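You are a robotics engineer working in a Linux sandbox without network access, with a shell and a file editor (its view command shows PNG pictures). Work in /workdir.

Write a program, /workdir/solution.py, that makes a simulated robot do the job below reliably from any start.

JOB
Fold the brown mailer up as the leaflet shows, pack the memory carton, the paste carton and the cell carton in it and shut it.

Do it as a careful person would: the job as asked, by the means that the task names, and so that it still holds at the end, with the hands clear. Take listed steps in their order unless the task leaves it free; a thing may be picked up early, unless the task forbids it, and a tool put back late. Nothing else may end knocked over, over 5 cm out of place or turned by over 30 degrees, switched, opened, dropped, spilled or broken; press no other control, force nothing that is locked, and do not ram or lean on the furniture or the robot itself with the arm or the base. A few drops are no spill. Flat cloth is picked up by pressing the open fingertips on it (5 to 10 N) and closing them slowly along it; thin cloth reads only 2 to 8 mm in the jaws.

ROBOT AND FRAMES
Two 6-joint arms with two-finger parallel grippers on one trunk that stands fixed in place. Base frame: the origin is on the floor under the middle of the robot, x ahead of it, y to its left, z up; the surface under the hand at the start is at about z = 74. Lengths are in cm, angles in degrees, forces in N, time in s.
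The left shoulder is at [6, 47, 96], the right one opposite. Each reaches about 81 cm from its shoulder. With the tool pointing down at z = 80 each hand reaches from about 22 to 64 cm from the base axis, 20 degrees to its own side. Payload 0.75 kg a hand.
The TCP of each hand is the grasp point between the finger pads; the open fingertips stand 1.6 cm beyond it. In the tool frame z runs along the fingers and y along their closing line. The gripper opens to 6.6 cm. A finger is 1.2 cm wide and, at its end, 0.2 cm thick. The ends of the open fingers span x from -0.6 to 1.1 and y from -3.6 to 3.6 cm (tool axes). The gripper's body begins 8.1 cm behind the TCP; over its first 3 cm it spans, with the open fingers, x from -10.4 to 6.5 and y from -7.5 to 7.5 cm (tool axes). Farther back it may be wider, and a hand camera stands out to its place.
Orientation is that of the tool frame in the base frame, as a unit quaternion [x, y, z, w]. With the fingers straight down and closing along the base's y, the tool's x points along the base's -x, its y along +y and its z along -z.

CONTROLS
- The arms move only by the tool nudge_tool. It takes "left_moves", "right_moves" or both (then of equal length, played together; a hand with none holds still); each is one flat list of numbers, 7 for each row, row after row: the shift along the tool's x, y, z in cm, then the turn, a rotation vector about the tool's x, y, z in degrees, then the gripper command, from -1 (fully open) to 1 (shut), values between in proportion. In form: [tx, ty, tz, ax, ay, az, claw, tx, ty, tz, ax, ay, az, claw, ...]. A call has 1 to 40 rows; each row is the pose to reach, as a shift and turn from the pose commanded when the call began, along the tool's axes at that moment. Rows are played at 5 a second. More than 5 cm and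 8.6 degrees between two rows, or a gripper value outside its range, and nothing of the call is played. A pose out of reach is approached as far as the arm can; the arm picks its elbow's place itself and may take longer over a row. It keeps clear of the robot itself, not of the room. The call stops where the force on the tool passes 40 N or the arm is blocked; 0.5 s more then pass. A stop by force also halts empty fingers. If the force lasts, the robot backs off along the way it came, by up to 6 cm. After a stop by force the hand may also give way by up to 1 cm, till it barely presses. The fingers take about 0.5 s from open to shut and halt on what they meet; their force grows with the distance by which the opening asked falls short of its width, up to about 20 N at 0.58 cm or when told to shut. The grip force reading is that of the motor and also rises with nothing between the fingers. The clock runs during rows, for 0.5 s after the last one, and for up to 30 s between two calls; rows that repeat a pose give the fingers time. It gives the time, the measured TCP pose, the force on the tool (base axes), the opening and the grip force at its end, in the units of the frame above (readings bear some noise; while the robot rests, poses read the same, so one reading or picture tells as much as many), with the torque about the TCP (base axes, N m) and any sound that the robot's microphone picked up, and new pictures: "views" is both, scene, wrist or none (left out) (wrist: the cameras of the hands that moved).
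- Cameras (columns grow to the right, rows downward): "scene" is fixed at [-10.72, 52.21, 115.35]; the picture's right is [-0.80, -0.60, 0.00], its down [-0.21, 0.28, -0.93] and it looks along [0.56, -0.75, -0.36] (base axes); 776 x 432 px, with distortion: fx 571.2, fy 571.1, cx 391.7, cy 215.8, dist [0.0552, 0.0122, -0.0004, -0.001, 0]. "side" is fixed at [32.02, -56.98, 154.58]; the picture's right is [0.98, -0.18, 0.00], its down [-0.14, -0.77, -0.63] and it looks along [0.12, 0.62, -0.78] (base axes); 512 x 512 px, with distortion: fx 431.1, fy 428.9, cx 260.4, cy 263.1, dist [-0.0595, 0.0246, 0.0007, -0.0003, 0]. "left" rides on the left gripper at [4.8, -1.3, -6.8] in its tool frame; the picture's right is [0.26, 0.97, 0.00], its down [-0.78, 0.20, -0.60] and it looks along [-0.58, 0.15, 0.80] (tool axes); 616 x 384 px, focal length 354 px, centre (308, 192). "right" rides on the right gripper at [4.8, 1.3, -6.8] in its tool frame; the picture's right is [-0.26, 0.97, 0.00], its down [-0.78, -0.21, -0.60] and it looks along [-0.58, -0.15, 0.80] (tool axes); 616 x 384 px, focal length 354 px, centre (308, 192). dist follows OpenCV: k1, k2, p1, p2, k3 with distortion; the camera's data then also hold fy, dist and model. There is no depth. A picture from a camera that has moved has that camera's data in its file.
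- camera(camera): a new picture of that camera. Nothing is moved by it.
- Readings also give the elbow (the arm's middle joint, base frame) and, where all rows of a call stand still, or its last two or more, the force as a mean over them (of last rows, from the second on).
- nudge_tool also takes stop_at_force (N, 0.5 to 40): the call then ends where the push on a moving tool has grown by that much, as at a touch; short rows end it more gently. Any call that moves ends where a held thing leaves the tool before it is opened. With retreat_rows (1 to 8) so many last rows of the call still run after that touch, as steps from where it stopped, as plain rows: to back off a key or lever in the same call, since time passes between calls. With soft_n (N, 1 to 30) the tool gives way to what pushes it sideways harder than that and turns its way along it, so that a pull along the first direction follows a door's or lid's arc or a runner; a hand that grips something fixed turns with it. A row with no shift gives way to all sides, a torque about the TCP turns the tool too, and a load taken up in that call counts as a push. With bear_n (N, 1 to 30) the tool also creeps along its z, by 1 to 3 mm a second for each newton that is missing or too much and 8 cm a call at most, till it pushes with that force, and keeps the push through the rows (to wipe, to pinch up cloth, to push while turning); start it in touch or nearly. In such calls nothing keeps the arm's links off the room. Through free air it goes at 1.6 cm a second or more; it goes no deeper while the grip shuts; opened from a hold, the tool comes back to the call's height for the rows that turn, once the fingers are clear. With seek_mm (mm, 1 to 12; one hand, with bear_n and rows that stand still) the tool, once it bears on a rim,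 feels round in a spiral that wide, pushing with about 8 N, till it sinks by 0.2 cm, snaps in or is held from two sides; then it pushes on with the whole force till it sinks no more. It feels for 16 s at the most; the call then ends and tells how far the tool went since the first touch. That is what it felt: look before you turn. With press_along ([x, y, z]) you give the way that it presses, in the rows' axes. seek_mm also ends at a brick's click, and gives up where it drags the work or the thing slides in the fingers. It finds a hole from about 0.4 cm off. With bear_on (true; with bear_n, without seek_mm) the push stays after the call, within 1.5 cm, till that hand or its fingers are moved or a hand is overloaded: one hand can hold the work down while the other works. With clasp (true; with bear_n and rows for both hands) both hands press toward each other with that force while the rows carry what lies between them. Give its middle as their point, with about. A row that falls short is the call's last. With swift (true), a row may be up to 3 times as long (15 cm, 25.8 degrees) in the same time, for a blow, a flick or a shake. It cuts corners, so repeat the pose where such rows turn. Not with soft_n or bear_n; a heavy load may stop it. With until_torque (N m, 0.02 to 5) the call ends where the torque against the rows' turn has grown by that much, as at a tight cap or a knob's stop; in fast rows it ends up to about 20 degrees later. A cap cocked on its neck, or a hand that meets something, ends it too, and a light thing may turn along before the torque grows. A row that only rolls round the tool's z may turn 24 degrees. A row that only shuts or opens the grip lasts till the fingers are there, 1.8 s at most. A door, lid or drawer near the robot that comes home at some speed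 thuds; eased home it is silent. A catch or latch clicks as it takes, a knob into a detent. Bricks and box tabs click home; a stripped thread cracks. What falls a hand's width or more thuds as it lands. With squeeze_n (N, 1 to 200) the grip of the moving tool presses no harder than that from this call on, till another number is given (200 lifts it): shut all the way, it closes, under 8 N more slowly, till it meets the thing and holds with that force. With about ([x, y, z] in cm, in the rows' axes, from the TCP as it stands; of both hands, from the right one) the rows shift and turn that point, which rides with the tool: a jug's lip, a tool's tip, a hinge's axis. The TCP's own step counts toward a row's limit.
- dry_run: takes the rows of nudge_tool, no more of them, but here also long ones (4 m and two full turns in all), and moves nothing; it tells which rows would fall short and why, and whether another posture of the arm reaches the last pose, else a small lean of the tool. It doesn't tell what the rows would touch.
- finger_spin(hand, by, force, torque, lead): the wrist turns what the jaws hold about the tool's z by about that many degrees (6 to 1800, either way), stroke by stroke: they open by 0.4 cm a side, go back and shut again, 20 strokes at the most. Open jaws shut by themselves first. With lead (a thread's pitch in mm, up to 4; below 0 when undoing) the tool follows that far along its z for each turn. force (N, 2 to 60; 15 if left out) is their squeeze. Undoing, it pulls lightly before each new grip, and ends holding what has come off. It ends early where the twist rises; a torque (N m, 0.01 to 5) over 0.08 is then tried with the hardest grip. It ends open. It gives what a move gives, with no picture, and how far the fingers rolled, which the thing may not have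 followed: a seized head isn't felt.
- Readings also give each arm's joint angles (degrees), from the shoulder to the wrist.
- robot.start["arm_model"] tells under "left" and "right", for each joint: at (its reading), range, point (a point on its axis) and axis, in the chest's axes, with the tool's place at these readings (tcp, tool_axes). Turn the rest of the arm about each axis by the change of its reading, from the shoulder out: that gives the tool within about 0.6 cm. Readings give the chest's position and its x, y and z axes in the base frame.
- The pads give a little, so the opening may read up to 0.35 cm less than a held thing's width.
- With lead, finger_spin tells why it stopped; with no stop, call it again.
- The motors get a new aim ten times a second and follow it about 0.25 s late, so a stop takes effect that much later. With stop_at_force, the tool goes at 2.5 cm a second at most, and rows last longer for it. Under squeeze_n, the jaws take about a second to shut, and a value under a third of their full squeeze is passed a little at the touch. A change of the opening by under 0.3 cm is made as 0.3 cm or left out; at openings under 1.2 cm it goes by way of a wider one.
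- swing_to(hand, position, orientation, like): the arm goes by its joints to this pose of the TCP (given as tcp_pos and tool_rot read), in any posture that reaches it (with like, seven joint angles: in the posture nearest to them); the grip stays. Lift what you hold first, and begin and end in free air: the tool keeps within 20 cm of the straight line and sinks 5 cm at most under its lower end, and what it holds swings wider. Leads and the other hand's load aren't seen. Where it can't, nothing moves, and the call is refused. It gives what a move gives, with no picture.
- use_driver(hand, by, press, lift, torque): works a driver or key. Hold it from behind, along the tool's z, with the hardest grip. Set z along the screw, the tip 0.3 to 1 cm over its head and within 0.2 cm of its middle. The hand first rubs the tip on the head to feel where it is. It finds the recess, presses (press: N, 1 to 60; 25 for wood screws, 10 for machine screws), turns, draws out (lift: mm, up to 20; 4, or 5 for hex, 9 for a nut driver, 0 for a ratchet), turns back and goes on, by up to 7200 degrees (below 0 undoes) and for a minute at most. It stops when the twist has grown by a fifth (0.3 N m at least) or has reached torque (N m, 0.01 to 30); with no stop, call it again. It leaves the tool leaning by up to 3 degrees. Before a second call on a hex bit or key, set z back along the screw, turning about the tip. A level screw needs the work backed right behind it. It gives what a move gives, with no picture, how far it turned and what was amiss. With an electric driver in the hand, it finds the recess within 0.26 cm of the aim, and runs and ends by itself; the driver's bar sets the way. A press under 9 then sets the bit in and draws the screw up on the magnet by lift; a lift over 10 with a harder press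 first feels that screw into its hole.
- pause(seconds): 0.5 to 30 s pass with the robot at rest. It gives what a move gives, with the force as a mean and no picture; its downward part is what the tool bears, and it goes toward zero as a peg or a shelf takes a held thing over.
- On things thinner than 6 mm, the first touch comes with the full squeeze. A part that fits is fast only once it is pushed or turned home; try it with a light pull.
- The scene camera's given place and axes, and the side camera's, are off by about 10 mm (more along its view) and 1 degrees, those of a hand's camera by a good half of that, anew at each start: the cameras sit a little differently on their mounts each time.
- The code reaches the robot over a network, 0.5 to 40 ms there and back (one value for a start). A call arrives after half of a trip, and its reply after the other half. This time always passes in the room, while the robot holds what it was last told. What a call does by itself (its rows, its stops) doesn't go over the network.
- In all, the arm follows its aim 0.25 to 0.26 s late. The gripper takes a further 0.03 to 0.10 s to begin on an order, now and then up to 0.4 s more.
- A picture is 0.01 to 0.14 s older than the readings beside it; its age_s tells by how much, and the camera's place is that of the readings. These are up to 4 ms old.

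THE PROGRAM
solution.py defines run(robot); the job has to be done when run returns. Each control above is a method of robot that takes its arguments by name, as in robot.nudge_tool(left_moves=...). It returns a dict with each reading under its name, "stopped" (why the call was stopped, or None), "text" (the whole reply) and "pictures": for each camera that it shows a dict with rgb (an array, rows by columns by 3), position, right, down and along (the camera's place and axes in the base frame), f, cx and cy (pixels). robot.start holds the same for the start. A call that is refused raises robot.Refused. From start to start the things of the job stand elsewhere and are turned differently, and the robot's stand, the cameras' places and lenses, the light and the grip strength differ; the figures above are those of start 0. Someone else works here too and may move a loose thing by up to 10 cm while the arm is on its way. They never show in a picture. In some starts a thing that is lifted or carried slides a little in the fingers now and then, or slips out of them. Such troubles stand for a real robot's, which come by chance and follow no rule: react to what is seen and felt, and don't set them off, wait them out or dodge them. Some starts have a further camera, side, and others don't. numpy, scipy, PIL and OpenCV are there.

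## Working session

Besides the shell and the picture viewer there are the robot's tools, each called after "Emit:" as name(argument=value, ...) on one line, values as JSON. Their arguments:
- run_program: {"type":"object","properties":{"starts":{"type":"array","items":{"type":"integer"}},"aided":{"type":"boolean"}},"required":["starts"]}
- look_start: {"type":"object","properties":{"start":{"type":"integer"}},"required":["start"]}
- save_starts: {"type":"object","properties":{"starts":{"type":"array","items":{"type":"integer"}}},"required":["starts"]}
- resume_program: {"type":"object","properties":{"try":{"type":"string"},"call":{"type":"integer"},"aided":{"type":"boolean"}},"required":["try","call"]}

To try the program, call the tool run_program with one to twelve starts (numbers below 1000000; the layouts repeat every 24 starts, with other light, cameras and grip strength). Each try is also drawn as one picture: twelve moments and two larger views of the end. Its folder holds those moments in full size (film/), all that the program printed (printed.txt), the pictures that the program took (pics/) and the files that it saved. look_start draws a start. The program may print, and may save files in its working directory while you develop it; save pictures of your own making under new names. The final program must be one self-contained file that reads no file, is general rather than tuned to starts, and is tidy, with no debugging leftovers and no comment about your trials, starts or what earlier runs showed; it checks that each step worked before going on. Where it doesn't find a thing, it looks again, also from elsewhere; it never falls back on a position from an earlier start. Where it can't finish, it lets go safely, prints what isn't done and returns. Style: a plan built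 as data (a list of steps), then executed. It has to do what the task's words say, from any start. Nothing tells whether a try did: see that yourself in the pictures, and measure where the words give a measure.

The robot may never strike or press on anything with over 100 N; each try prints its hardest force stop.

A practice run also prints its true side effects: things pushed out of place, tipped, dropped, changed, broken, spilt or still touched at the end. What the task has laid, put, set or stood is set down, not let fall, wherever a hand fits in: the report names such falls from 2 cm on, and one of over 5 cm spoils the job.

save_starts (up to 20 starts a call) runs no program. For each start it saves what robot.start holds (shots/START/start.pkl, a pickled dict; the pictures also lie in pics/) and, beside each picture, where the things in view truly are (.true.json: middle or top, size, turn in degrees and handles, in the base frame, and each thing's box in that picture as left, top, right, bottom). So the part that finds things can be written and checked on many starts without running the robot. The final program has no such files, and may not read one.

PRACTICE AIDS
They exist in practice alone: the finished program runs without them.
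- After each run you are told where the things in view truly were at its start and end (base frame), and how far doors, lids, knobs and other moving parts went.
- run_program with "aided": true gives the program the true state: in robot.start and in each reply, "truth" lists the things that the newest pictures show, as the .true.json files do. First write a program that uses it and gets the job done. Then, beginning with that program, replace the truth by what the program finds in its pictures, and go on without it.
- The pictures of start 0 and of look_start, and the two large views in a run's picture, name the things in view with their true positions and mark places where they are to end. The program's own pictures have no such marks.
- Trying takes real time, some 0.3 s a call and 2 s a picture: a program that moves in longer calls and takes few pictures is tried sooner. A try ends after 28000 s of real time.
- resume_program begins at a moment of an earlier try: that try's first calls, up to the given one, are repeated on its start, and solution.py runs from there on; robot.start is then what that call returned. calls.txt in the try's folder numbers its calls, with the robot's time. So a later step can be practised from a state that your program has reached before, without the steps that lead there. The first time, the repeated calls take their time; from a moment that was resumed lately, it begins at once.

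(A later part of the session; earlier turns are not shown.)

Emit:
run_program(starts=[318,320,328,332,327,329,335,315,317,330])

```text
start 318: the program ran to its end; ended at 1251 s after 691 calls; force stops 0; side effects: none; picture: runs/089_start318/film.png
truly, at the start (base frame, cm): brown mailer middle [37.9, -13.4, 74.1], turned -108.0 degrees; memory carton middle [40.0, 20.3, 74.8], turned 137.0 degrees; brown mailer inside top [38.3, -13.5, 74.3], turned -108.0 degrees; paste carton middle [57.8, 10.0, 74.9], turned 21.0 degrees; cell carton middle [49.0, 12.3, 74.8], turned 95.0 degrees; brown mailer right outer wall middle [34.2, -24.8, 74.1], turned to -0.0 degrees (shut 90.0, open 0.0); brown mailer back wall middle [45.8, -15.9, 74.1], turned to -0.0 degrees (shut 90.0, open 0.0); brown mailer right back ear middle [42.4, -26.1, 74.1], turned to 0.0 degrees (shut 90.0, open 0.0); brown mailer right wall top middle [33.2, -28.1, 74.1], turned to 0.0 degrees (shut 90.0, open 0.0); brown mailer front wall middle [30.1, -10.8, 74.1], turned to 0.0 degrees (shut 90.0, open 0.0); brown mailer right front ear middle [26.9, -21.1, 74.1], turned to -0.0 degrees (shut 90.0, open 0.0); brown mailer right inner wall middle [32.1, -31.3, 74.1], turned to 0.0 degrees (shut 90.0, open 0.0); brown mailer lid middle [53.6, -18.4, 74.1], turned to -0.0 degrees (shut 90.0, open 0.0); brown mailer right lid wing middle [50.5, -27.9, 74.1], turned to 0.0 degrees (shut 90.0, open 0.0); brown mailer left outer wall middle [41.6, -1.9, 74.1], turned to -0.0 degrees (shut 90.0, open 0.0); brown mailer left back ear middle [49.0, -5.6, 74.1], turned to 0.0 degrees (shut 90.0, open 0.0)
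truly, at the end (base frame, cm): brown mailer right wall top middle [40.7, -18.1, 80.4], turned to 92.8 degrees (shut 90.0, open 0.0); brown mailer left wall top middle [40.8, -1.1, 80.4], turned to 93.4 degrees (shut 90.0, open 0.0); brown mailer right outer wall middle [40.7, -18.4, 77.3], turned to 89.6 degrees (shut 90.0, open 0.0); brown mailer left outer wall middle [40.8, -0.7, 77.3], turned to 89.6 degrees (shut 90.0, open 0.0); brown mailer right inner wall middle [40.7, -17.7, 77.4], turned to 86.5 degrees (shut 90.0, open 0.0); brown mailer right lid wing middle [40.8, -17.1, 77.9], turned to 94.2 degrees (shut 90.0, open 0.0); brown mailer left lid wing middle [40.9, -2.0, 77.9], turned to 94.3 degrees (shut 90.0, open 0.0); brown mailer left inner wall middle [40.8, -1.4, 77.3], turned to 85.9 degrees (shut 90.0, open 0.0); brown mailer lid middle [40.8, -9.6, 80.2], turned to 91.5 degrees (shut 90.0, open 0.0); brown mailer front wall middle [35.5, -9.5, 77.3], turned to 89.3 degrees (shut 90.0, open 0.0); brown mailer tuck flap middle [35.8, -9.5, 77.2], turned to 88.1 degrees (shut 90.0, open 0.0); brown mailer back wall middle [45.8, -9.6, 77.3], turned to 91.2 degrees (shut 90.0, open 0.0); washing basket middle [40.0, -54.0, 75.7], turned -90.0 degrees; screen cloth middle [44.0, -56.5, 76.4], its own corners [[36.9, -47.5, 74.5], [35.0, -54.0, 74.5], [51.7, -60.8, 77.8], [50.2, -51.3, 76.7]], 29% lying open; cloth tray middle [63.5, -57.0, 75.2], turned -90.0 degrees
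truly, parts that move: brown mailer right outer wall turns from 90 (shut) to 0 (open) degrees: -0 at the start, -0 to 90.4 on the way, 89.6 at the end; brown mailer back wall turns from 90 (shut) to 0 (open) degrees: -0 at the start, -0.1 to 92.7 on the way, 91.2 at the end; brown mailer right back ear turns from 90 (shut) to 0 (open) degrees: 0 at the start, -21.7 to 146.7 on the way, 89.4 at the end; brown mailer right wall top turns from 90 (shut) to 0 (open) degrees: 0 at the start, 0 to 95.5 on the way, 92.8 at the end; brown mailer front wall turns from 90 (shut) to 0 (open) degrees: 0 at the start, 0 to 140.9 on the way, 89.3 at the end; brown mailer right front ear turns from 90 (shut) to 0 (open) degrees: -0 at the start, -10.7 to 155.8 on the way, 89.4 at the end; brown mailer right inner wall turns from 90 (shut) to 0 (open) degrees: 0 at the start, 0 to 114.2 on the way, 86.5 at the end; brown mailer lid turns from 90 (shut) to 0 (open) degrees: -0 at the start, -5.2 to 91.5 on the way, 91.5 at the end
The mailer is folded, packed and shut.

start 320: the program ran to its end; ended at 1320 s after 709 calls; force stops 0; side effects: none; picture: runs/089_start320/film.png
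truly, at the start (base frame, cm): brown mailer middle [37.8, -13.6, 74.1], turned -85.0 degrees; memory carton middle [38.1, 17.8, 74.8], turned 6.0 degrees; brown mailer inside top [38.2, -13.6, 74.3], turned -85.0 degrees; paste carton middle [49.8, 16.1, 74.9], turned -78.0 degrees; cell carton middle [64.2, 16.3, 74.8], turned 175.0 degrees; brown mailer right outer wall middle [38.9, -25.5, 74.1], turned to -0.0 degrees (shut 90.0, open 0.0); brown mailer front wall middle [29.6, -14.3, 74.1], turned to 0.0 degrees (shut 90.0, open 0.0); brown mailer back wall middle [46.1, -12.9, 74.1], turned to -0.0 degrees (shut 90.0, open 0.0); brown mailer right front ear middle [30.6, -25.0, 74.1], turned to -0.0 degrees (shut 90.0, open 0.0); brown mailer right back ear middle [46.9, -23.6, 74.1], turned to 0.0 degrees (shut 90.0, open 0.0); brown mailer right wall top middle [39.2, -29.0, 74.1], turned to 0.0 degrees (shut 90.0, open 0.0); brown mailer right inner wall middle [39.5, -32.4, 74.1], turned to 0.0 degrees (shut 90.0, open 0.0); brown mailer left inner wall middle [36.2, 5.2, 74.1], turned to -0.0 degrees (shut 90.0, open 0.0); brown mailer left outer wall middle [36.8, -1.6, 74.1], turned to -0.0 degrees (shut 90.0, open 0.0); brown mailer left front ear middle [28.8, -3.6, 74.1], turned to -0.0 degrees (shut 90.0, open 0.0); brown mailer left back ear middle [45.0, -2.2, 74.1], turned to 0.0 degrees (shut 90.0, open 0.0)
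truly, at the end (base frame, cm): brown mailer right wall top middle [41.6, -18.6, 80.4], turned to 92.5 degrees (shut 90.0, open 0.0); brown mailer left wall top middle [41.7, -1.6, 80.4], turned to 92.4 degrees (shut 90.0, open 0.0); brown mailer right outer wall middle [41.6, -19.0, 77.3], turned to 89.6 degrees (shut 90.0, open 0.0); brown mailer left outer wall middle [41.7, -1.3, 77.3], turned to 89.6 degrees (shut 90.0, open 0.0); brown mailer right lid wing middle [41.7, -17.7, 77.9], turned to 93.5 degrees (shut 90.0, open 0.0); brown mailer right inner wall middle [41.6, -18.2, 77.4], turned to 86.8 degrees (shut 90.0, open 0.0); brown mailer left inner wall middle [41.7, -2.0, 77.4], turned to 87.0 degrees (shut 90.0, open 0.0); brown mailer left lid wing middle [41.9, -2.6, 77.9], turned to 94.9 degrees (shut 90.0, open 0.0); brown mailer lid middle [41.7, -10.1, 80.2], turned to 91.5 degrees (shut 90.0, open 0.0); brown mailer front wall middle [36.5, -10.1, 77.3], turned to 89.3 degrees (shut 90.0, open 0.0); brown mailer tuck flap middle [36.8, -10.1, 77.2], turned to 88.1 degrees (shut 90.0, open 0.0); brown mailer back wall middle [46.7, -10.2, 77.3], turned to 91.1 degrees (shut 90.0, open 0.0); washing basket middle [40.0, -54.0, 75.7], turned -90.0 degrees; screen cloth middle [44.0, -56.5, 76.4], its own corners [[36.9, -47.5, 74.5], [35.0, -54.0, 74.5], [51.7, -60.8, 77.8], [50.2, -51.3, 76.7]], 29% lying open; cloth tray middle [63.5, -57.0, 75.2], turned -90.0 degrees
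truly, parts that move: brown mailer right outer wall turns from 90 (shut) to 0 (open) degrees: -0 at the start, -0 to 90.4 on the way, 89.6 at the end; brown mailer front wall turns from 90 (shut) to 0 (open) degrees: 0 at the start, 0 to 140.2 on the way, 89.3 at the end; brown mailer back wall turns from 90 (shut) to 0 (open) degrees: -0 at the start, -0 to 92.7 on the way, 91.1 at the end; brown mailer right front ear turns from 90 (shut) to 0 (open) degrees: -0 at the start, -8.7 to 154.9 on the way, 89.4 at the end; brown mailer right back ear turns from 90 (shut) to 0 (open) degrees: 0 at the start, -21.3 to 151.3 on the way, 89.4 at the end; brown mailer right wall top turns from 90 (shut) to 0 (open) degrees: 0 at the start, 0 to 97.5 on the way, 92.5 at the end; brown mailer right inner wall turns from 90 (shut) to 0 (open) degrees: 0 at the start, 0 to 114.8 on the way, 86.8 at the end; brown mailer left inner wall turns from 90 (shut) to 0 (open) degrees: -0 at the start, -0.1 to 115.5 on the way, 87 at the end
Trouble with 'pack the cartons': the cell carton isn't between the fingers.
Trouble with 'pack the cartons': the cell carton has been moved.
The mailer is folded, packed and shut.

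start 328: the program ran to its end; ended at 1279 s after 720 calls; force stops 0; side effects: none; picture: runs/089_start328/film.png
truly, at the start (base frame, cm): brown mailer middle [45.2, -9.4, 74.1], turned 149.0 degrees; memory carton middle [37.0, 24.3, 74.8], turned -66.0 degrees; brown mailer inside top [45.0, -9.7, 74.3], turned 149.0 degrees; paste carton middle [32.1, 13.5, 74.9], turned 53.0 degrees; cell carton middle [57.6, 15.1, 74.8], turned 92.0 degrees; brown mailer right back ear middle [31.8, -10.7, 74.1], turned to 0.0 degrees (shut 90.0, open 0.0); brown mailer right lid wing middle [28.1, -18.2, 74.1], turned to 0.0 degrees (shut 90.0, open 0.0); brown mailer back wall middle [40.9, -16.5, 74.1], turned to -0.0 degrees (shut 90.0, open 0.0); brown mailer right outer wall middle [35.0, -3.1, 74.1], turned to -0.0 degrees (shut 90.0, open 0.0); brown mailer right wall top middle [32.0, -1.3, 74.1], turned to -0.0 degrees (shut 90.0, open 0.0); brown mailer lid middle [36.6, -23.4, 74.1], turned to -0.0 degrees (shut 90.0, open 0.0); brown mailer right inner wall middle [29.1, 0.5, 74.1], turned to -0.0 degrees (shut 90.0, open 0.0); brown mailer right front ear middle [40.3, 3.2, 74.1], turned to -0.0 degrees (shut 90.0, open 0.0); brown mailer tuck flap middle [32.6, -30.0, 74.1], turned to 0.0 degrees (shut 90.0, open 0.0); brown mailer front wall middle [49.5, -2.3, 74.1], turned to 0.0 degrees (shut 90.0, open 0.0); brown mailer left back ear middle [50.1, -21.9, 74.1], turned to 0.0 degrees (shut 90.0, open 0.0)
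truly, at the end (base frame, cm): brown mailer left wall top middle [41.8, -1.1, 80.4], turned to 93.5 degrees (shut 90.0, open 0.0); brown mailer right wall top middle [41.7, -18.2, 80.4], turned to 93.0 degrees (shut 90.0, open 0.0); brown mailer left outer wall middle [41.8, -0.8, 77.3], turned to 89.6 degrees (shut 90.0, open 0.0); brown mailer right outer wall middle [41.7, -18.5, 77.3], turned to 89.6 degrees (shut 90.0, open 0.0); brown mailer left inner wall middle [41.8, -1.5, 77.3], turned to 85.9 degrees (shut 90.0, open 0.0); brown mailer left lid wing middle [42.0, -2.2, 77.9], turned to 95.4 degrees (shut 90.0, open 0.0); brown mailer right inner wall middle [41.7, -17.8, 77.3], turned to 86.3 degrees (shut 90.0, open 0.0); brown mailer right lid wing middle [41.9, -17.2, 77.9], turned to 93.9 degrees (shut 90.0, open 0.0); brown mailer lid middle [41.8, -9.7, 80.2], turned to 91.5 degrees (shut 90.0, open 0.0); brown mailer front wall middle [36.6, -9.6, 77.3], turned to 89.3 degrees (shut 90.0, open 0.0); brown mailer tuck flap middle [36.9, -9.6, 77.2], turned to 88.1 degrees (shut 90.0, open 0.0); brown mailer back wall middle [46.9, -9.7, 77.3], turned to 91.1 degrees (shut 90.0, open 0.0); washing basket middle [40.0, -54.0, 75.7], turned -90.0 degrees; screen cloth middle [44.0, -56.5, 76.4], its own corners [[36.9, -47.5, 74.5], [35.0, -54.0, 74.5], [51.7, -60.8, 77.8], [50.2, -51.3, 76.7]], 29% lying open; cloth tray middle [63.5, -57.0, 75.2], turned -90.0 degrees
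truly, parts that move: brown mailer right back ear turns from 90 (shut) to 0 (open) degrees: 0 at the start, -19.5 to 147.8 on the way, 89.4 at the end; brown mailer right lid wing turns from 90 (shut) to 0 (open) degrees: 0 at the start, 0 to 158.6 on the way, 93.9 at the end; brown mailer back wall turns from 90 (shut) to 0 (open) degrees: -0 at the start, -0.1 to 92.7 on the way, 91.1 at the end; brown mailer right outer wall turns from 90 (shut) to 0 (open) degrees: -0 at the start, -4.6 to 90.4 on the way, 89.6 at the end; brown mailer right wall top turns from 90 (shut) to 0 (open) degrees: -0 at the start, -0 to 96.3 on the way, 93 at the end; brown mailer lid turns from 90 (shut) to 0 (open) degrees: -0 at the start, -5.2 to 91.5 on the way, 91.5 at the end; brown mailer right inner wall turns from 90 (shut) to 0 (open) degrees: -0 at the start, -0 to 112.2 on the way, 86.3 at the end; brown mailer right front ear turns from 90 (shut) to 0 (open) degrees: -0 at the start, -13 to 153.4 on the way, 89.4 at the end
Trouble with 'pack the cartons': the right arm can't reach [36.8  9.9 74.4].
The mailer is folded, packed and shut.

start 332: the program ran to its end; ended at 1261 s after 672 calls; force stops 0; side effects: none; picture: runs/089_start332/film.png
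truly, at the start (base frame, cm): brown mailer middle [34.5, -7.5, 74.1], turned -103.0 degrees; memory carton middle [42.7, 19.2, 74.8], turned -171.0 degrees; brown mailer inside top [34.9, -7.6, 74.3], turned -103.0 degrees; paste carton middle [67.5, 13.3, 74.9], turned 131.0 degrees; cell carton middle [48.7, 9.4, 74.8], turned 88.0 degrees; brown mailer left inner wall middle [38.6, 10.9, 74.1], turned to -0.0 degrees (shut 90.0, open 0.0); brown mailer left wall top middle [37.9, 7.6, 74.1], turned to -0.0 degrees (shut 90.0, open 0.0); brown mailer left outer wall middle [37.1, 4.2, 74.1], turned to -0.0 degrees (shut 90.0, open 0.0); brown mailer left front ear middle [28.9, 4.7, 74.1], turned to -0.0 degrees (shut 90.0, open 0.0); brown mailer left back ear middle [44.8, 1.2, 74.1], turned to 0.0 degrees (shut 90.0, open 0.0); brown mailer front wall middle [26.5, -5.7, 74.1], turned to 0.0 degrees (shut 90.0, open 0.0); brown mailer right front ear middle [24.2, -16.3, 74.1], turned to -0.0 degrees (shut 90.0, open 0.0); brown mailer right outer wall middle [31.9, -19.2, 74.1], turned to -0.0 degrees (shut 90.0, open 0.0); brown mailer right wall top middle [31.2, -22.6, 74.1], turned to -0.0 degrees (shut 90.0, open 0.0); brown mailer back wall middle [42.6, -9.3, 74.1], turned to -0.0 degrees (shut 90.0, open 0.0); brown mailer left lid wing middle [52.7, -1.3, 74.1], turned to 0.0 degrees (shut 90.0, open 0.0)
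truly, at the end (base frame, cm): brown mailer left wall top middle [41.4, -0.7, 80.4], turned to 93.0 degrees (shut 90.0, open 0.0); brown mailer right wall top middle [41.5, -17.8, 80.4], turned to 91.9 degrees (shut 90.0, open 0.0); brown mailer left outer wall middle [41.4, -0.4, 77.3], turned to 89.6 degrees (shut 90.0, open 0.0); brown mailer right outer wall middle [41.5, -18.1, 77.3], turned to 89.6 degrees (shut 90.0, open 0.0); brown mailer left inner wall middle [41.4, -1.1, 77.3], turned to 86.4 degrees (shut 90.0, open 0.0); brown mailer left lid wing middle [41.6, -1.8, 77.9], turned to 95.1 degrees (shut 90.0, open 0.0); brown mailer right lid wing middle [41.6, -16.9, 77.9], turned to 92.5 degrees (shut 90.0, open 0.0); brown mailer right inner wall middle [41.5, -17.4, 77.4], turned to 87.4 degrees (shut 90.0, open 0.0); brown mailer lid middle [41.5, -9.3, 80.2], turned to 91.5 degrees (shut 90.0, open 0.0); brown mailer front wall middle [36.3, -9.3, 77.3], turned to 89.2 degrees (shut 90.0, open 0.0); brown mailer tuck flap middle [36.6, -9.3, 77.2], turned to 88.1 degrees (shut 90.0, open 0.0); brown mailer back wall middle [46.5, -9.3, 77.3], turned to 91.2 degrees (shut 90.0, open 0.0); washing basket middle [40.0, -54.0, 75.7], turned -90.0 degrees; screen cloth middle [44.0, -56.5, 76.4], its own corners [[37.0, -47.5, 74.5], [35.1, -54.0, 74.5], [51.7, -60.8, 77.8], [50.2, -51.3, 76.7]], 29% lying open; cloth tray middle [63.5, -57.0, 75.2], turned -90.0 degrees
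truly, parts that move: brown mailer left inner wall turns from 90 (shut) to 0 (open) degrees: -0 at the start, -0.1 to 117.2 on the way, 86.4 at the end; brown mailer left wall top turns from 90 (shut) to 0 (open) degrees: -0 at the start, -0 to 98.1 on the way, 93 at the end; brown mailer left outer wall turns from 90 (shut) to 0 (open) degrees: -0 at the start, -0.2 to 90.4 on the way, 89.6 at the end; brown mailer left front ear turns from 90 (shut) to 0 (open) degrees: -0 at the start, -10.8 to 161.7 on the way, 89.6 at the end; brown mailer left back ear turns from 90 (shut) to 0 (open) degrees: 0 at the start, -23.8 to 151.4 on the way, 89.5 at the end; brown mailer front wall turns from 90 (shut) to 0 (open) degrees: 0 at the start, 0 to 141.7 on the way, 89.2 at the end; brown mailer right front ear turns from 90 (shut) to 0 (open) degrees: -0 at the start, -12.7 to 153.8 on the way, 89.4 at the end; brown mailer right outer wall turns from 90 (shut) to 0 (open) degrees: -0 at the start, -0 to 90.4 on the way, 89.6 at the end
Trouble with 'pack the cartons': the memory carton isn't between the fingers.
Trouble with 'pack the cartons': the memory carton has been moved.
Trouble with 'pack the cartons': the right arm can't reach [29.6 13.  74.4].
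The mailer is folded, packed and shut.

start 327: the program ran to its end; ended at 1116 s after 588 calls; force stops 0; side effects: none; picture: runs/089_start327/film.png
truly, at the start (base frame, cm): brown mailer middle [41.4, -34.8, 74.1], turned -9.0 degrees; memory carton middle [55.9, -1.8, 74.8], turned -12.0 degrees; brown mailer inside top [41.5, -34.4, 74.3], turned -9.0 degrees; paste carton middle [37.5, 3.6, 74.9], turned -156.0 degrees; cell carton middle [25.9, -9.2, 74.8], turned -34.0 degrees; brown mailer left lid wing middle [34.0, -17.1, 74.1], turned to 0.0 degrees (shut 90.0, open 0.0); brown mailer tuck flap middle [45.1, -10.9, 74.1], turned to -0.0 degrees (shut 90.0, open 0.0); brown mailer left outer wall middle [29.6, -33.0, 74.1], turned to -0.0 degrees (shut 90.0, open 0.0); brown mailer left wall top middle [26.1, -32.5, 74.1], turned to -0.0 degrees (shut 90.0, open 0.0); brown mailer left back ear middle [32.0, -25.1, 74.1], turned to 0.0 degrees (shut 90.0, open 0.0); brown mailer left inner wall middle [22.8, -32.0, 74.1], turned to -0.0 degrees (shut 90.0, open 0.0); brown mailer lid middle [43.9, -18.6, 74.1], turned to -0.0 degrees (shut 90.0, open 0.0); brown mailer left front ear middle [29.6, -41.3, 74.1], turned to -0.0 degrees (shut 90.0, open 0.0); brown mailer back wall middle [42.7, -26.6, 74.1], turned to -0.0 degrees (shut 90.0, open 0.0); brown mailer front wall middle [40.2, -43.0, 74.1], turned to 0.0 degrees (shut 90.0, open 0.0); brown mailer right outer wall middle [53.3, -36.6, 74.1], turned to -0.0 degrees (shut 90.0, open 0.0)
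truly, at the end (base frame, cm): brown mailer left wall top middle [41.5, -0.3, 80.4], turned to 93.0 degrees (shut 90.0, open 0.0); brown mailer right wall top middle [41.7, -17.3, 80.4], turned to 92.8 degrees (shut 90.0, open 0.0); brown mailer left outer wall middle [41.5, 0.1, 77.3], turned to 89.6 degrees (shut 90.0, open 0.0); brown mailer left lid wing middle [41.7, -1.2, 77.9], turned to 93.8 degrees (shut 90.0, open 0.0); brown mailer left inner wall middle [41.5, -0.6, 77.3], turned to 86.3 degrees (shut 90.0, open 0.0); brown mailer right outer wall middle [41.7, -17.6, 77.3], turned to 89.6 degrees (shut 90.0, open 0.0); brown mailer right inner wall middle [41.7, -16.9, 77.4], turned to 86.5 degrees (shut 90.0, open 0.0); brown mailer right lid wing middle [41.9, -16.3, 77.9], turned to 94.1 degrees (shut 90.0, open 0.0); brown mailer lid middle [41.7, -8.8, 80.2], turned to 91.5 degrees (shut 90.0, open 0.0); brown mailer front wall middle [36.4, -8.8, 77.3], turned to 89.2 degrees (shut 90.0, open 0.0); brown mailer tuck flap middle [36.7, -8.8, 77.2], turned to 88.1 degrees (shut 90.0, open 0.0); brown mailer back wall middle [46.7, -8.7, 77.3], turned to 91.1 degrees (shut 90.0, open 0.0); leaflet middle [80.2, -27.7, 87.3], turned -95.0 degrees
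truly, parts that move: brown mailer left lid wing turns from 90 (shut) to 0 (open) degrees: 0 at the start, -0.5 to 158.6 on the way, 93.8 at the end; brown mailer tuck flap turns from 90 (shut) to 0 (open) degrees: -0 at the start, -1.8 to 125.5 on the way, 88.1 at the end; brown mailer left outer wall turns from 90 (shut) to 0 (open) degrees: -0 at the start, -0.2 to 90.4 on the way, 89.6 at the end; brown mailer left wall top turns from 90 (shut) to 0 (open) degrees: -0 at the start, -0 to 97.1 on the way, 93 at the end; brown mailer left back ear turns from 90 (shut) to 0 (open) degrees: 0 at the start, -21.8 to 149.4 on the way, 89.5 at the end; brown mailer left inner wall turns from 90 (shut) to 0 (open) degrees: -0 at the start, -0 to 117.9 on the way, 86.3 at the end; brown mailer lid turns from 90 (shut) to 0 (open) degrees: -0 at the start, -5.1 to 91.5 on the way, 91.5 at the end; brown mailer left front ear turns from 90 (shut) to 0 (open) degrees: -0 at the start, -8.9 to 169.1 on the way, 89.5 at the end
The mailer is folded, packed and shut.

start 329: the program ran to its end; ended at 1169 s after 610 calls; force stops 1, the hardest at 40 N; side effects: none; picture: runs/089_start329/film.png
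truly, at the start (base frame, cm): brown mailer middle [42.1, -22.7, 74.1], turned -80.0 degrees; memory carton middle [35.8, 12.0, 74.8], turned -34.0 degrees; brown mailer inside top [42.5, -22.6, 74.3], turned -80.0 degrees; paste carton middle [51.5, 11.0, 74.9], turned -12.0 degrees; cell carton middle [50.1, -2.4, 74.8], turned 62.0 degrees; brown mailer right front ear middle [35.9, -34.6, 74.1], turned to -0.0 degrees (shut 90.0, open 0.0); brown mailer right outer wall middle [44.2, -34.5, 74.1], turned to -0.0 degrees (shut 90.0, open 0.0); brown mailer front wall middle [34.0, -24.1, 74.1], turned to 0.0 degrees (shut 90.0, open 0.0); brown mailer right wall top middle [44.8, -37.9, 74.1], turned to -0.0 degrees (shut 90.0, open 0.0); brown mailer right inner wall middle [45.4, -41.3, 74.1], turned to -0.0 degrees (shut 90.0, open 0.0); brown mailer right back ear middle [52.0, -31.9, 74.1], turned to 0.0 degrees (shut 90.0, open 0.0); brown mailer back wall middle [50.3, -21.2, 74.1], turned to -0.0 degrees (shut 90.0, open 0.0); brown mailer left inner wall middle [38.9, -4.0, 74.1], turned to -0.0 degrees (shut 90.0, open 0.0); brown mailer left front ear middle [32.3, -13.4, 74.1], turned to -0.0 degrees (shut 90.0, open 0.0); brown mailer left wall top middle [39.5, -7.4, 74.1], turned to -0.0 degrees (shut 90.0, open 0.0); brown mailer left outer wall middle [40.1, -10.8, 74.1], turned to -0.0 degrees (shut 90.0, open 0.0)
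truly, at the end (base frame, cm): brown mailer right wall top middle [41.2, -18.8, 80.4], turned to 92.2 degrees (shut 90.0, open 0.0); brown mailer left wall top middle [41.5, -1.7, 80.4], turned to 93.2 degrees (shut 90.0, open 0.0); brown mailer right outer wall middle [41.2, -19.1, 77.3], turned to 89.6 degrees (shut 90.0, open 0.0); brown mailer right lid wing middle [41.4, -17.8, 77.9], turned to 93.0 degrees (shut 90.0, open 0.0); brown mailer right inner wall middle [41.2, -18.4, 77.4], turned to 87.2 degrees (shut 90.0, open 0.0); brown mailer left outer wall middle [41.5, -1.4, 77.3], turned to 89.6 degrees (shut 90.0, open 0.0); brown mailer left lid wing middle [41.6, -2.7, 77.9], turned to 94.1 degrees (shut 90.0, open 0.0); brown mailer lid middle [41.4, -10.2, 80.2], turned to 91.5 degrees (shut 90.0, open 0.0); brown mailer front wall middle [36.1, -10.2, 77.3], turned to 89.3 degrees (shut 90.0, open 0.0); brown mailer tuck flap middle [36.4, -10.2, 77.2], turned to 88.1 degrees (shut 90.0, open 0.0); brown mailer back wall middle [46.4, -10.3, 77.3], turned to 91.1 degrees (shut 90.0, open 0.0); washing basket middle [40.0, -64.0, 75.7], turned -90.0 degrees; screen cloth middle [44.0, -66.5, 76.4], its own corners [[36.9, -57.5, 74.5], [35.0, -64.0, 74.5], [51.7, -70.8, 77.8], [50.2, -61.3, 76.7]], 29% lying open
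truly, parts that move: brown mailer right front ear turns from 90 (shut) to 0 (open) degrees: -0 at the start, -15.1 to 156.4 on the way, 89.4 at the end; brown mailer right outer wall turns from 90 (shut) to 0 (open) degrees: -0 at the start, -0 to 90.4 on the way, 89.6 at the end; brown mailer front wall turns from 90 (shut) to 0 (open) degrees: 0 at the start, 0 to 142.8 on the way, 89.3 at the end; brown mailer right wall top turns from 90 (shut) to 0 (open) degrees: -0 at the start, -0 to 98 on the way, 92.2 at the end; brown mailer right inner wall turns from 90 (shut) to 0 (open) degrees: -0 at the start, -0 to 116.7 on the way, 87.2 at the end; brown mailer right back ear turns from 90 (shut) to 0 (open) degrees: 0 at the start, -23.4 to 149.1 on the way, 89.4 at the end; brown mailer back wall turns from 90 (shut) to 0 (open) degrees: -0 at the start, -0 to 92.7 on the way, 91.1 at the end; brown mailer left inner wall turns from 90 (shut) to 0 (open) degrees: -0 at the start, -0.1 to 117.1 on the way, 86.2 at the end
Trouble with 'move the cartons out of the way': the memory carton isn't between the fingers.
Trouble with 'move the cartons out of the way': the memory carton has been moved.
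Trouble with 'move the cartons out of the way': stopped in row 2 (left hand): the force on the tool passed its limit at 40 N (the readings are from after the stop); the commanded pose is now the measured one.
The mailer is folded, packed and shut.

start 335: the program ran to its end; ended at 1108 s after 576 calls; force stops 0; side effects: none; picture: runs/089_start335/film.png
truly, at the start (base frame, cm): brown mailer middle [34.5, -32.5, 74.1], turned -47.0 degrees; memory carton middle [31.2, -0.6, 74.8], turned -110.0 degrees; brown mailer inside top [34.8, -32.3, 74.3], turned -47.0 degrees; paste carton middle [43.3, -6.1, 74.9], turned 170.0 degrees; cell carton middle [57.6, -6.8, 74.8], turned -112.0 degrees; brown mailer left lid wing middle [39.8, -14.0, 74.1], turned to 0.0 degrees (shut 90.0, open 0.0); brown mailer left back ear middle [33.2, -19.1, 74.1], turned to 0.0 degrees (shut 90.0, open 0.0); brown mailer left inner wall middle [21.7, -18.6, 74.1], turned to -0.0 degrees (shut 90.0, open 0.0); brown mailer left wall top middle [24.0, -21.1, 74.1], turned to -0.0 degrees (shut 90.0, open 0.0); brown mailer left outer wall middle [26.4, -23.7, 74.1], turned to -0.0 degrees (shut 90.0, open 0.0); brown mailer front wall middle [28.4, -38.1, 74.1], turned to 0.0 degrees (shut 90.0, open 0.0); brown mailer lid middle [46.6, -21.4, 74.1], turned to -0.0 degrees (shut 90.0, open 0.0); brown mailer back wall middle [40.6, -26.9, 74.1], turned to -0.0 degrees (shut 90.0, open 0.0); brown mailer tuck flap middle [52.3, -16.1, 74.1], turned to -0.0 degrees (shut 90.0, open 0.0); brown mailer right front ear middle [35.8, -46.0, 74.1], turned to -0.0 degrees (shut 90.0, open 0.0); brown mailer left front ear middle [21.2, -30.1, 74.1], turned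 to -0.0 degrees (shut 90.0, open 0.0)
truly, at the end (base frame, cm): brown mailer right wall top middle [42.1, -18.9, 80.4], turned to 92.5 degrees (shut 90.0, open 0.0); brown mailer left wall top middle [42.6, -1.9, 80.4], turned to 93.2 degrees (shut 90.0, open 0.0); brown mailer right outer wall middle [42.1, -19.3, 77.3], turned to 89.6 degrees (shut 90.0, open 0.0); brown mailer right lid wing middle [42.3, -18.0, 77.9], turned to 92.3 degrees (shut 90.0, open 0.0); brown mailer right inner wall middle [42.1, -18.6, 77.4], turned to 86.8 degrees (shut 90.0, open 0.0); brown mailer left outer wall middle [42.6, -1.6, 77.3], turned to 89.6 degrees (shut 90.0, open 0.0); brown mailer left inner wall middle [42.6, -2.3, 77.3], turned to 86.1 degrees (shut 90.0, open 0.0); brown mailer left lid wing middle [42.7, -2.9, 77.9], turned to 93.8 degrees (shut 90.0, open 0.0); brown mailer lid middle [42.4, -10.4, 80.2], turned to 91.5 degrees (shut 90.0, open 0.0); brown mailer front wall middle [37.2, -10.3, 77.3], turned to 89.2 degrees (shut 90.0, open 0.0); brown mailer tuck flap middle [37.5, -10.3, 77.2], turned to 88.1 degrees (shut 90.0, open 0.0); brown mailer back wall middle [47.4, -10.6, 77.3], turned to 91.1 degrees (shut 90.0, open 0.0); leaflet middle [74.8, -18.6, 87.3], turned -91.0 degrees
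truly, parts that move: brown mailer left lid wing turns from 90 (shut) to 0 (open) degrees: 0 at the start, -0.5 to 158.3 on the way, 93.8 at the end; brown mailer left back ear turns from 90 (shut) to 0 (open) degrees: 0 at the start, -19.5 to 150.2 on the way, 89.5 at the end; brown mailer left inner wall turns from 90 (shut) to 0 (open) degrees: -0 at the start, -0 to 113.6 on the way, 86.1 at the end; brown mailer left wall top turns from 90 (shut) to 0 (open) degrees: -0 at the start, -0 to 98.2 on the way, 93.2 at the end; brown mailer left outer wall turns from 90 (shut) to 0 (open) degrees: -0 at the start, -0.2 to 90.4 on the way, 89.6 at the end; brown mailer front wall turns from 90 (shut) to 0 (open) degrees: 0 at the start, 0 to 142 on the way, 89.2 at the end; brown mailer lid turns from 90 (shut) to 0 (open) degrees: -0 at the start, -5.6 to 91.5 on the way, 91.5 at the end; brown mailer back wall turns from 90 (shut) to 0 (open) degrees: -0 at the start, -0 to 92.7 on the way, 91.1 at the end
The mailer is folded, packed and shut.

start 315: the program ran to its end; ended at 1376 s after 772 calls; force stops 0; side effects: none; picture: runs/089_start315/film.png
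truly, at the start (base frame, cm): brown mailer middle [41.8, -16.0, 74.1], turned 123.0 degrees; memory carton middle [35.2, 18.8, 74.8], turned -90.0 degrees; brown mailer inside top [41.4, -16.2, 74.3], turned 123.0 degrees; paste carton middle [58.5, 9.2, 74.9], turned -135.0 degrees; cell carton middle [46.0, 19.9, 74.8], turned -157.0 degrees; brown mailer back wall middle [34.8, -20.5, 74.1], turned to -0.0 degrees (shut 90.0, open 0.0); brown mailer right back ear middle [29.1, -11.3, 74.1], turned to 0.0 degrees (shut 90.0, open 0.0); brown mailer lid middle [27.9, -24.9, 74.1], turned to -0.0 degrees (shut 90.0, open 0.0); brown mailer left back ear middle [40.7, -29.4, 74.1], turned to 0.0 degrees (shut 90.0, open 0.0); brown mailer right outer wall middle [35.3, -5.9, 74.1], turned to -0.0 degrees (shut 90.0, open 0.0); brown mailer front wall middle [48.7, -11.5, 74.1], turned to 0.0 degrees (shut 90.0, open 0.0); brown mailer left outer wall middle [48.3, -26.1, 74.1], turned to -0.0 degrees (shut 90.0, open 0.0); brown mailer right lid wing middle [22.5, -16.4, 74.1], turned to 0.0 degrees (shut 90.0, open 0.0); brown mailer right wall top middle [33.4, -3.0, 74.1], turned to -0.0 degrees (shut 90.0, open 0.0); brown mailer left lid wing middle [33.4, -33.3, 74.1], turned to 0.0 degrees (shut 90.0, open 0.0); brown mailer right front ear middle [42.8, -2.5, 74.1], turned to -0.0 degrees (shut 90.0, open 0.0)
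truly, at the end (base frame, cm): brown mailer right wall top middle [41.5, -18.5, 80.4], turned to 92.1 degrees (shut 90.0, open 0.0); brown mailer left wall top middle [42.6, -1.4, 80.4], turned to 92.7 degrees (shut 90.0, open 0.0); brown mailer right outer wall middle [41.5, -18.8, 77.3], turned to 89.6 degrees (shut 90.0, open 0.0); brown mailer left outer wall middle [42.6, -1.1, 77.3], turned to 89.6 degrees (shut 90.0, open 0.0); brown mailer right lid wing middle [41.8, -17.5, 77.9], turned to 93.0 degrees (shut 90.0, open 0.0); brown mailer left lid wing middle [42.7, -2.4, 77.9], turned to 94.1 degrees (shut 90.0, open 0.0); brown mailer left inner wall middle [42.6, -1.8, 77.4], turned to 86.7 degrees (shut 90.0, open 0.0); brown mailer lid middle [42.1, -9.9, 80.2], turned to 91.5 degrees (shut 90.0, open 0.0); brown mailer front wall middle [36.9, -9.6, 77.3], turned to 89.2 degrees (shut 90.0, open 0.0); brown mailer tuck flap middle [37.2, -9.6, 77.2], turned to 88.1 degrees (shut 90.0, open 0.0); brown mailer back wall middle [47.2, -10.3, 77.3], turned to 91.2 degrees (shut 90.0, open 0.0); washing basket middle [40.0, -59.0, 75.7], turned -90.0 degrees; screen cloth middle [44.0, -61.5, 76.4], its own corners [[37.0, -52.5, 74.5], [35.1, -59.0, 74.5], [51.7, -65.8, 77.8], [50.2, -56.3, 76.7]], 29% lying open; cloth tray middle [63.5, -62.0, 75.2], turned -90.0 degrees
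truly, parts that move: brown mailer back wall turns from 90 (shut) to 0 (open) degrees: -0 at the start, -0.1 to 92.7 on the way, 91.2 at the end; brown mailer right back ear turns from 90 (shut) to 0 (open) degrees: 0 at the start, -19.7 to 145.9 on the way, 89.4 at the end; brown mailer lid turns from 90 (shut) to 0 (open) degrees: -0 at the start, -5.9 to 91.5 on the way, 91.5 at the end; brown mailer left back ear turns from 90 (shut) to 0 (open) degrees: 0 at the start, -18.3 to 147.6 on the way, 89.5 at the end; brown mailer right outer wall turns from 90 (shut) to 0 (open) degrees: -0 at the start, -0 to 90.4 on the way, 89.6 at the end; brown mailer front wall turns from 90 (shut) to 0 (open) degrees: 0 at the start, -2.4 to 142.4 on the way, 89.2 at the end; brown mailer left outer wall turns from 90 (shut) to 0 (open) degrees: -0 at the start, -0.2 to 90.4 on the way, 89.6 at the end; brown mailer right lid wing turns from 90 (shut) to 0 (open) degrees: 0 at the start, -0.1 to 157.3 on the way, 93 at the end
Trouble with 'find the things': the memory carton isn't in sight.
The mailer is folded, packed and shut.

start 317: the program ran to its end; ended at 1067 s after 631 calls; force stops 1, the hardest at 40 N; side effects: none; picture: runs/089_start317/film.png
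truly, at the start (base frame, cm): brown mailer middle [40.8, -9.3, 74.1], turned -173.0 degrees; memory carton middle [60.7, 5.8, 74.8], turned -107.0 degrees; brown mailer inside top [40.8, -9.7, 74.3], turned -173.0 degrees; paste carton middle [38.6, 7.6, 74.9], turned -23.0 degrees; cell carton middle [47.5, 10.9, 74.8], turned -94.0 degrees; brown mailer right back ear middle [31.1, -18.7, 74.1], turned to 0.0 degrees (shut 90.0, open 0.0); brown mailer front wall middle [39.8, -1.1, 74.1], turned to 0.0 degrees (shut 90.0, open 0.0); brown mailer right front ear middle [29.1, -2.5, 74.1], turned to -0.0 degrees (shut 90.0, open 0.0); brown mailer right outer wall middle [28.9, -10.8, 74.1], turned to -0.0 degrees (shut 90.0, open 0.0); brown mailer right wall top middle [25.4, -11.2, 74.1], turned to -0.0 degrees (shut 90.0, open 0.0); brown mailer right lid wing middle [32.8, -26.8, 74.1], turned to 0.0 degrees (shut 90.0, open 0.0); brown mailer back wall middle [41.8, -17.5, 74.1], turned to -0.0 degrees (shut 90.0, open 0.0); brown mailer right inner wall middle [22.0, -11.6, 74.1], turned to -0.0 degrees (shut 90.0, open 0.0); brown mailer lid middle [42.8, -25.6, 74.1], turned to -0.0 degrees (shut 90.0, open 0.0); brown mailer left front ear middle [50.4, 0.1, 74.1], turned to -0.0 degrees (shut 90.0, open 0.0); brown mailer tuck flap middle [43.7, -33.3, 74.1], turned to -0.0 degrees (shut 90.0, open 0.0)
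truly, at the end (base frame, cm): brown mailer middle [41.7, -5.1, 74.1], turned -90.0 degrees; memory carton middle [68.4, 6.0, 74.8], turned -106.0 degrees; brown mailer inside top [42.1, -5.1, 74.3], turned -90.0 degrees; paste carton middle [41.9, -5.3, 75.2], turned -179.0 degrees; cell carton middle [42.2, -0.7, 75.1], turned -179.0 degrees; brown mailer left lid wing middle [46.9, 4.9, 85.4], turned to -0.0 degrees (shut 90.0, open 0.0); brown mailer left wall top middle [41.6, 3.4, 80.4], turned to 94.4 degrees (shut 90.0, open 0.0); brown mailer left outer wall middle [41.6, 3.8, 77.3], turned to 89.6 degrees (shut 90.0, open 0.0); brown mailer left inner wall middle [41.6, 3.0, 77.3], turned to 85.0 degrees (shut 90.0, open 0.0); brown mailer tuck flap middle [47.0, -5.1, 93.2], turned to 0.3 degrees (shut 90.0, open 0.0); brown mailer lid middle [46.9, -5.1, 85.4], turned to -0.4 degrees (shut 90.0, open 0.0); brown mailer right lid wing middle [46.9, -15.1, 85.4], turned to 0.5 degrees (shut 90.0, open 0.0); brown mailer right wall top middle [41.7, -13.6, 80.4], turned to 94.1 degrees (shut 90.0, open 0.0); brown mailer front wall middle [36.5, -5.1, 77.3], turned to 90.4 degrees (shut 90.0, open 0.0); brown mailer right outer wall middle [41.7, -14.0, 77.3], turned to 89.6 degrees (shut 90.0, open 0.0); brown mailer back wall middle [46.8, -5.1, 77.3], turned to 89.6 degrees (shut 90.0, open 0.0)
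truly, parts that move: brown mailer right back ear turns from 90 (shut) to 0 (open) degrees: 0 at the start, -23.8 to 150.8 on the way, 89.4 at the end; brown mailer front wall turns from 90 (shut) to 0 (open) degrees: 0 at the start, 0 to 142.9 on the way, 90.4 at the end; brown mailer right front ear turns from 90 (shut) to 0 (open) degrees: -0 at the start, -15.3 to 156.6 on the way, 89.5 at the end; brown mailer right outer wall turns from 90 (shut) to 0 (open) degrees: -0 at the start, -0 to 90.4 on the way, 89.6 at the end; brown mailer right wall top turns from 90 (shut) to 0 (open) degrees: -0 at the start, -0 to 97.9 on the way, 94.1 at the end; brown mailer right lid wing turns from 90 (shut) to 0 (open) degrees: 0 at the start, -0.4 to 1.2 on the way, 0.5 at the end; brown mailer back wall turns from 90 (shut) to 0 (open) degrees: -0 at the start, -0 to 92.7 on the way, 89.6 at the end; brown mailer right inner wall turns from 90 (shut) to 0 (open) degrees: -0 at the start, -0 to 113.4 on the way, 85.3 at the end
Trouble with 'bring the mailer to its place': stopped in row 5 (right hand): the force on the tool passed its limit at 40 N (the readings are from after the stop); the commanded pose is now the measured one.
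Trouble with 'pack the cartons': there is no way to fetch a carton.
Trouble with 'pack the cartons': there is no way to fetch a carton.
Trouble with 'pack the cartons': there is no way to fetch a carton.
Trouble with 'pack the cartons': there is no way to fetch a carton.
Trouble with 'pack the cartons': there is no way to fetch a carton.
Trouble with 'pack the cartons': there is no way to fetch a carton.
Trouble with 'pack the cartons': there is no way to fetch a carton.
Trouble with 'pack the cartons': there is no way to fetch a carton.
Trouble with 'pack the cartons': there is no way to fetch a carton.
Trouble with 'pack the cartons': there is no way to fetch a carton.
Trouble with 'pack the cartons': there is no way to fetch a carton.
Trouble with 'pack the cartons': there is no way to fetch a carton.
Trouble with 'pack the cartons': there is no way to fetch a carton.
Not done: pack the cartons; bend the right wing in; bend the left wing in; bend the tuck; shut the lid; press the lid home

start 330: the program ran to its end; ended at 1126 s after 602 calls; force stops 0; side effects: none; picture: runs/089_start330/film.png
truly, at the start (base frame, cm): brown mailer middle [35.2, -33.4, 74.1], turned -154.0 degrees; memory carton middle [30.4, -6.1, 74.8], turned 165.0 degrees; brown mailer inside top [35.3, -33.8, 74.3], turned -154.0 degrees; paste carton middle [38.1, 3.7, 74.9], turned -128.0 degrees; cell carton middle [55.1, -6.4, 74.8], turned 76.0 degrees; brown mailer left front ear middle [41.1, -21.3, 74.1], turned to -0.0 degrees (shut 90.0, open 0.0); brown mailer front wall middle [31.5, -26.0, 74.1], turned to 0.0 degrees (shut 90.0, open 0.0); brown mailer right outer wall middle [24.4, -38.7, 74.1], turned to -0.0 degrees (shut 90.0, open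 0.0); brown mailer right wall top middle [21.3, -40.3, 74.1], turned to -0.0 degrees (shut 90.0, open 0.0); brown mailer right front ear middle [21.9, -30.9, 74.1], turned to -0.0 degrees (shut 90.0, open 0.0); brown mailer right inner wall middle [18.3, -41.8, 74.1], turned to -0.0 degrees (shut 90.0, open 0.0); brown mailer right back ear middle [29.2, -45.5, 74.1], turned to 0.0 degrees (shut 90.0, open 0.0); brown mailer back wall middle [38.9, -40.8, 74.1], turned to -0.0 degrees (shut 90.0, open 0.0); brown mailer right lid wing middle [33.5, -52.6, 74.1], turned to 0.0 degrees (shut 90.0, open 0.0); brown mailer left outer wall middle [45.9, -28.0, 74.1], turned to -0.0 degrees (shut 90.0, open 0.0); brown mailer lid middle [42.5, -48.1, 74.1], turned to -0.0 degrees (shut 90.0, open 0.0)
truly, at the end (base frame, cm): brown mailer left wall top middle [42.0, -1.4, 80.4], turned to 92.9 degrees (shut 90.0, open 0.0); brown mailer right wall top middle [41.0, -18.4, 80.4], turned to 92.7 degrees (shut 90.0, open 0.0); brown mailer right outer wall middle [41.0, -18.7, 77.3], turned to 89.6 degrees (shut 90.0, open 0.0); brown mailer left outer wall middle [42.0, -1.1, 77.3], turned to 89.6 degrees (shut 90.0, open 0.0); brown mailer left lid wing middle [42.1, -2.3, 77.9], turned to 91.7 degrees (shut 90.0, open 0.0); brown mailer left inner wall middle [42.0, -1.8, 77.4], turned to 86.4 degrees (shut 90.0, open 0.0); brown mailer right inner wall middle [41.0, -18.0, 77.4], turned to 86.6 degrees (shut 90.0, open 0.0); brown mailer right lid wing middle [41.2, -17.4, 77.9], turned to 95.1 degrees (shut 90.0, open 0.0); brown mailer lid middle [41.5, -9.9, 80.2], turned to 91.5 degrees (shut 90.0, open 0.0); brown mailer front wall middle [36.3, -9.6, 77.3],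 turned to 89.2 degrees (shut 90.0, open 0.0); brown mailer tuck flap middle [36.6, -9.6, 77.2], turned to 88.1 degrees (shut 90.0, open 0.0); brown mailer back wall middle [46.6, -10.2, 77.3], turned to 91.2 degrees (shut 90.0, open 0.0)
truly, parts that move: brown mailer left front ear turns from 90 (shut) to 0 (open) degrees: -0 at the start, -12.2 to 165 on the way, 89.6 at the end; brown mailer front wall turns from 90 (shut) to 0 (open) degrees: 0 at the start, 0 to 142.4 on the way, 89.2 at the end; brown mailer right outer wall turns from 90 (shut) to 0 (open) degrees: -0 at the start, -0 to 90.4 on the way, 89.6 at the end; brown mailer right wall top turns from 90 (shut) to 0 (open) degrees: -0 at the start, -0 to 97 on the way, 92.7 at the end; brown mailer right front ear turns from 90 (shut) to 0 (open) degrees: -0 at the start, -14.2 to 158 on the way, 89.5 at the end; brown mailer right inner wall turns from 90 (shut) to 0 (open) degrees: -0 at the start, -0 to 112.7 on the way, 86.6 at the end; brown mailer right back ear turns from 90 (shut) to 0 (open) degrees: 0 at the start, -19.8 to 153.5 on the way, 89.4 at the end; brown mailer back wall turns from 90 (shut) to 0 (open) degrees: -0 at the start, -0 to 92.7 on the way, 91.2 at the end
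The mailer is folded, packed and shut.
```

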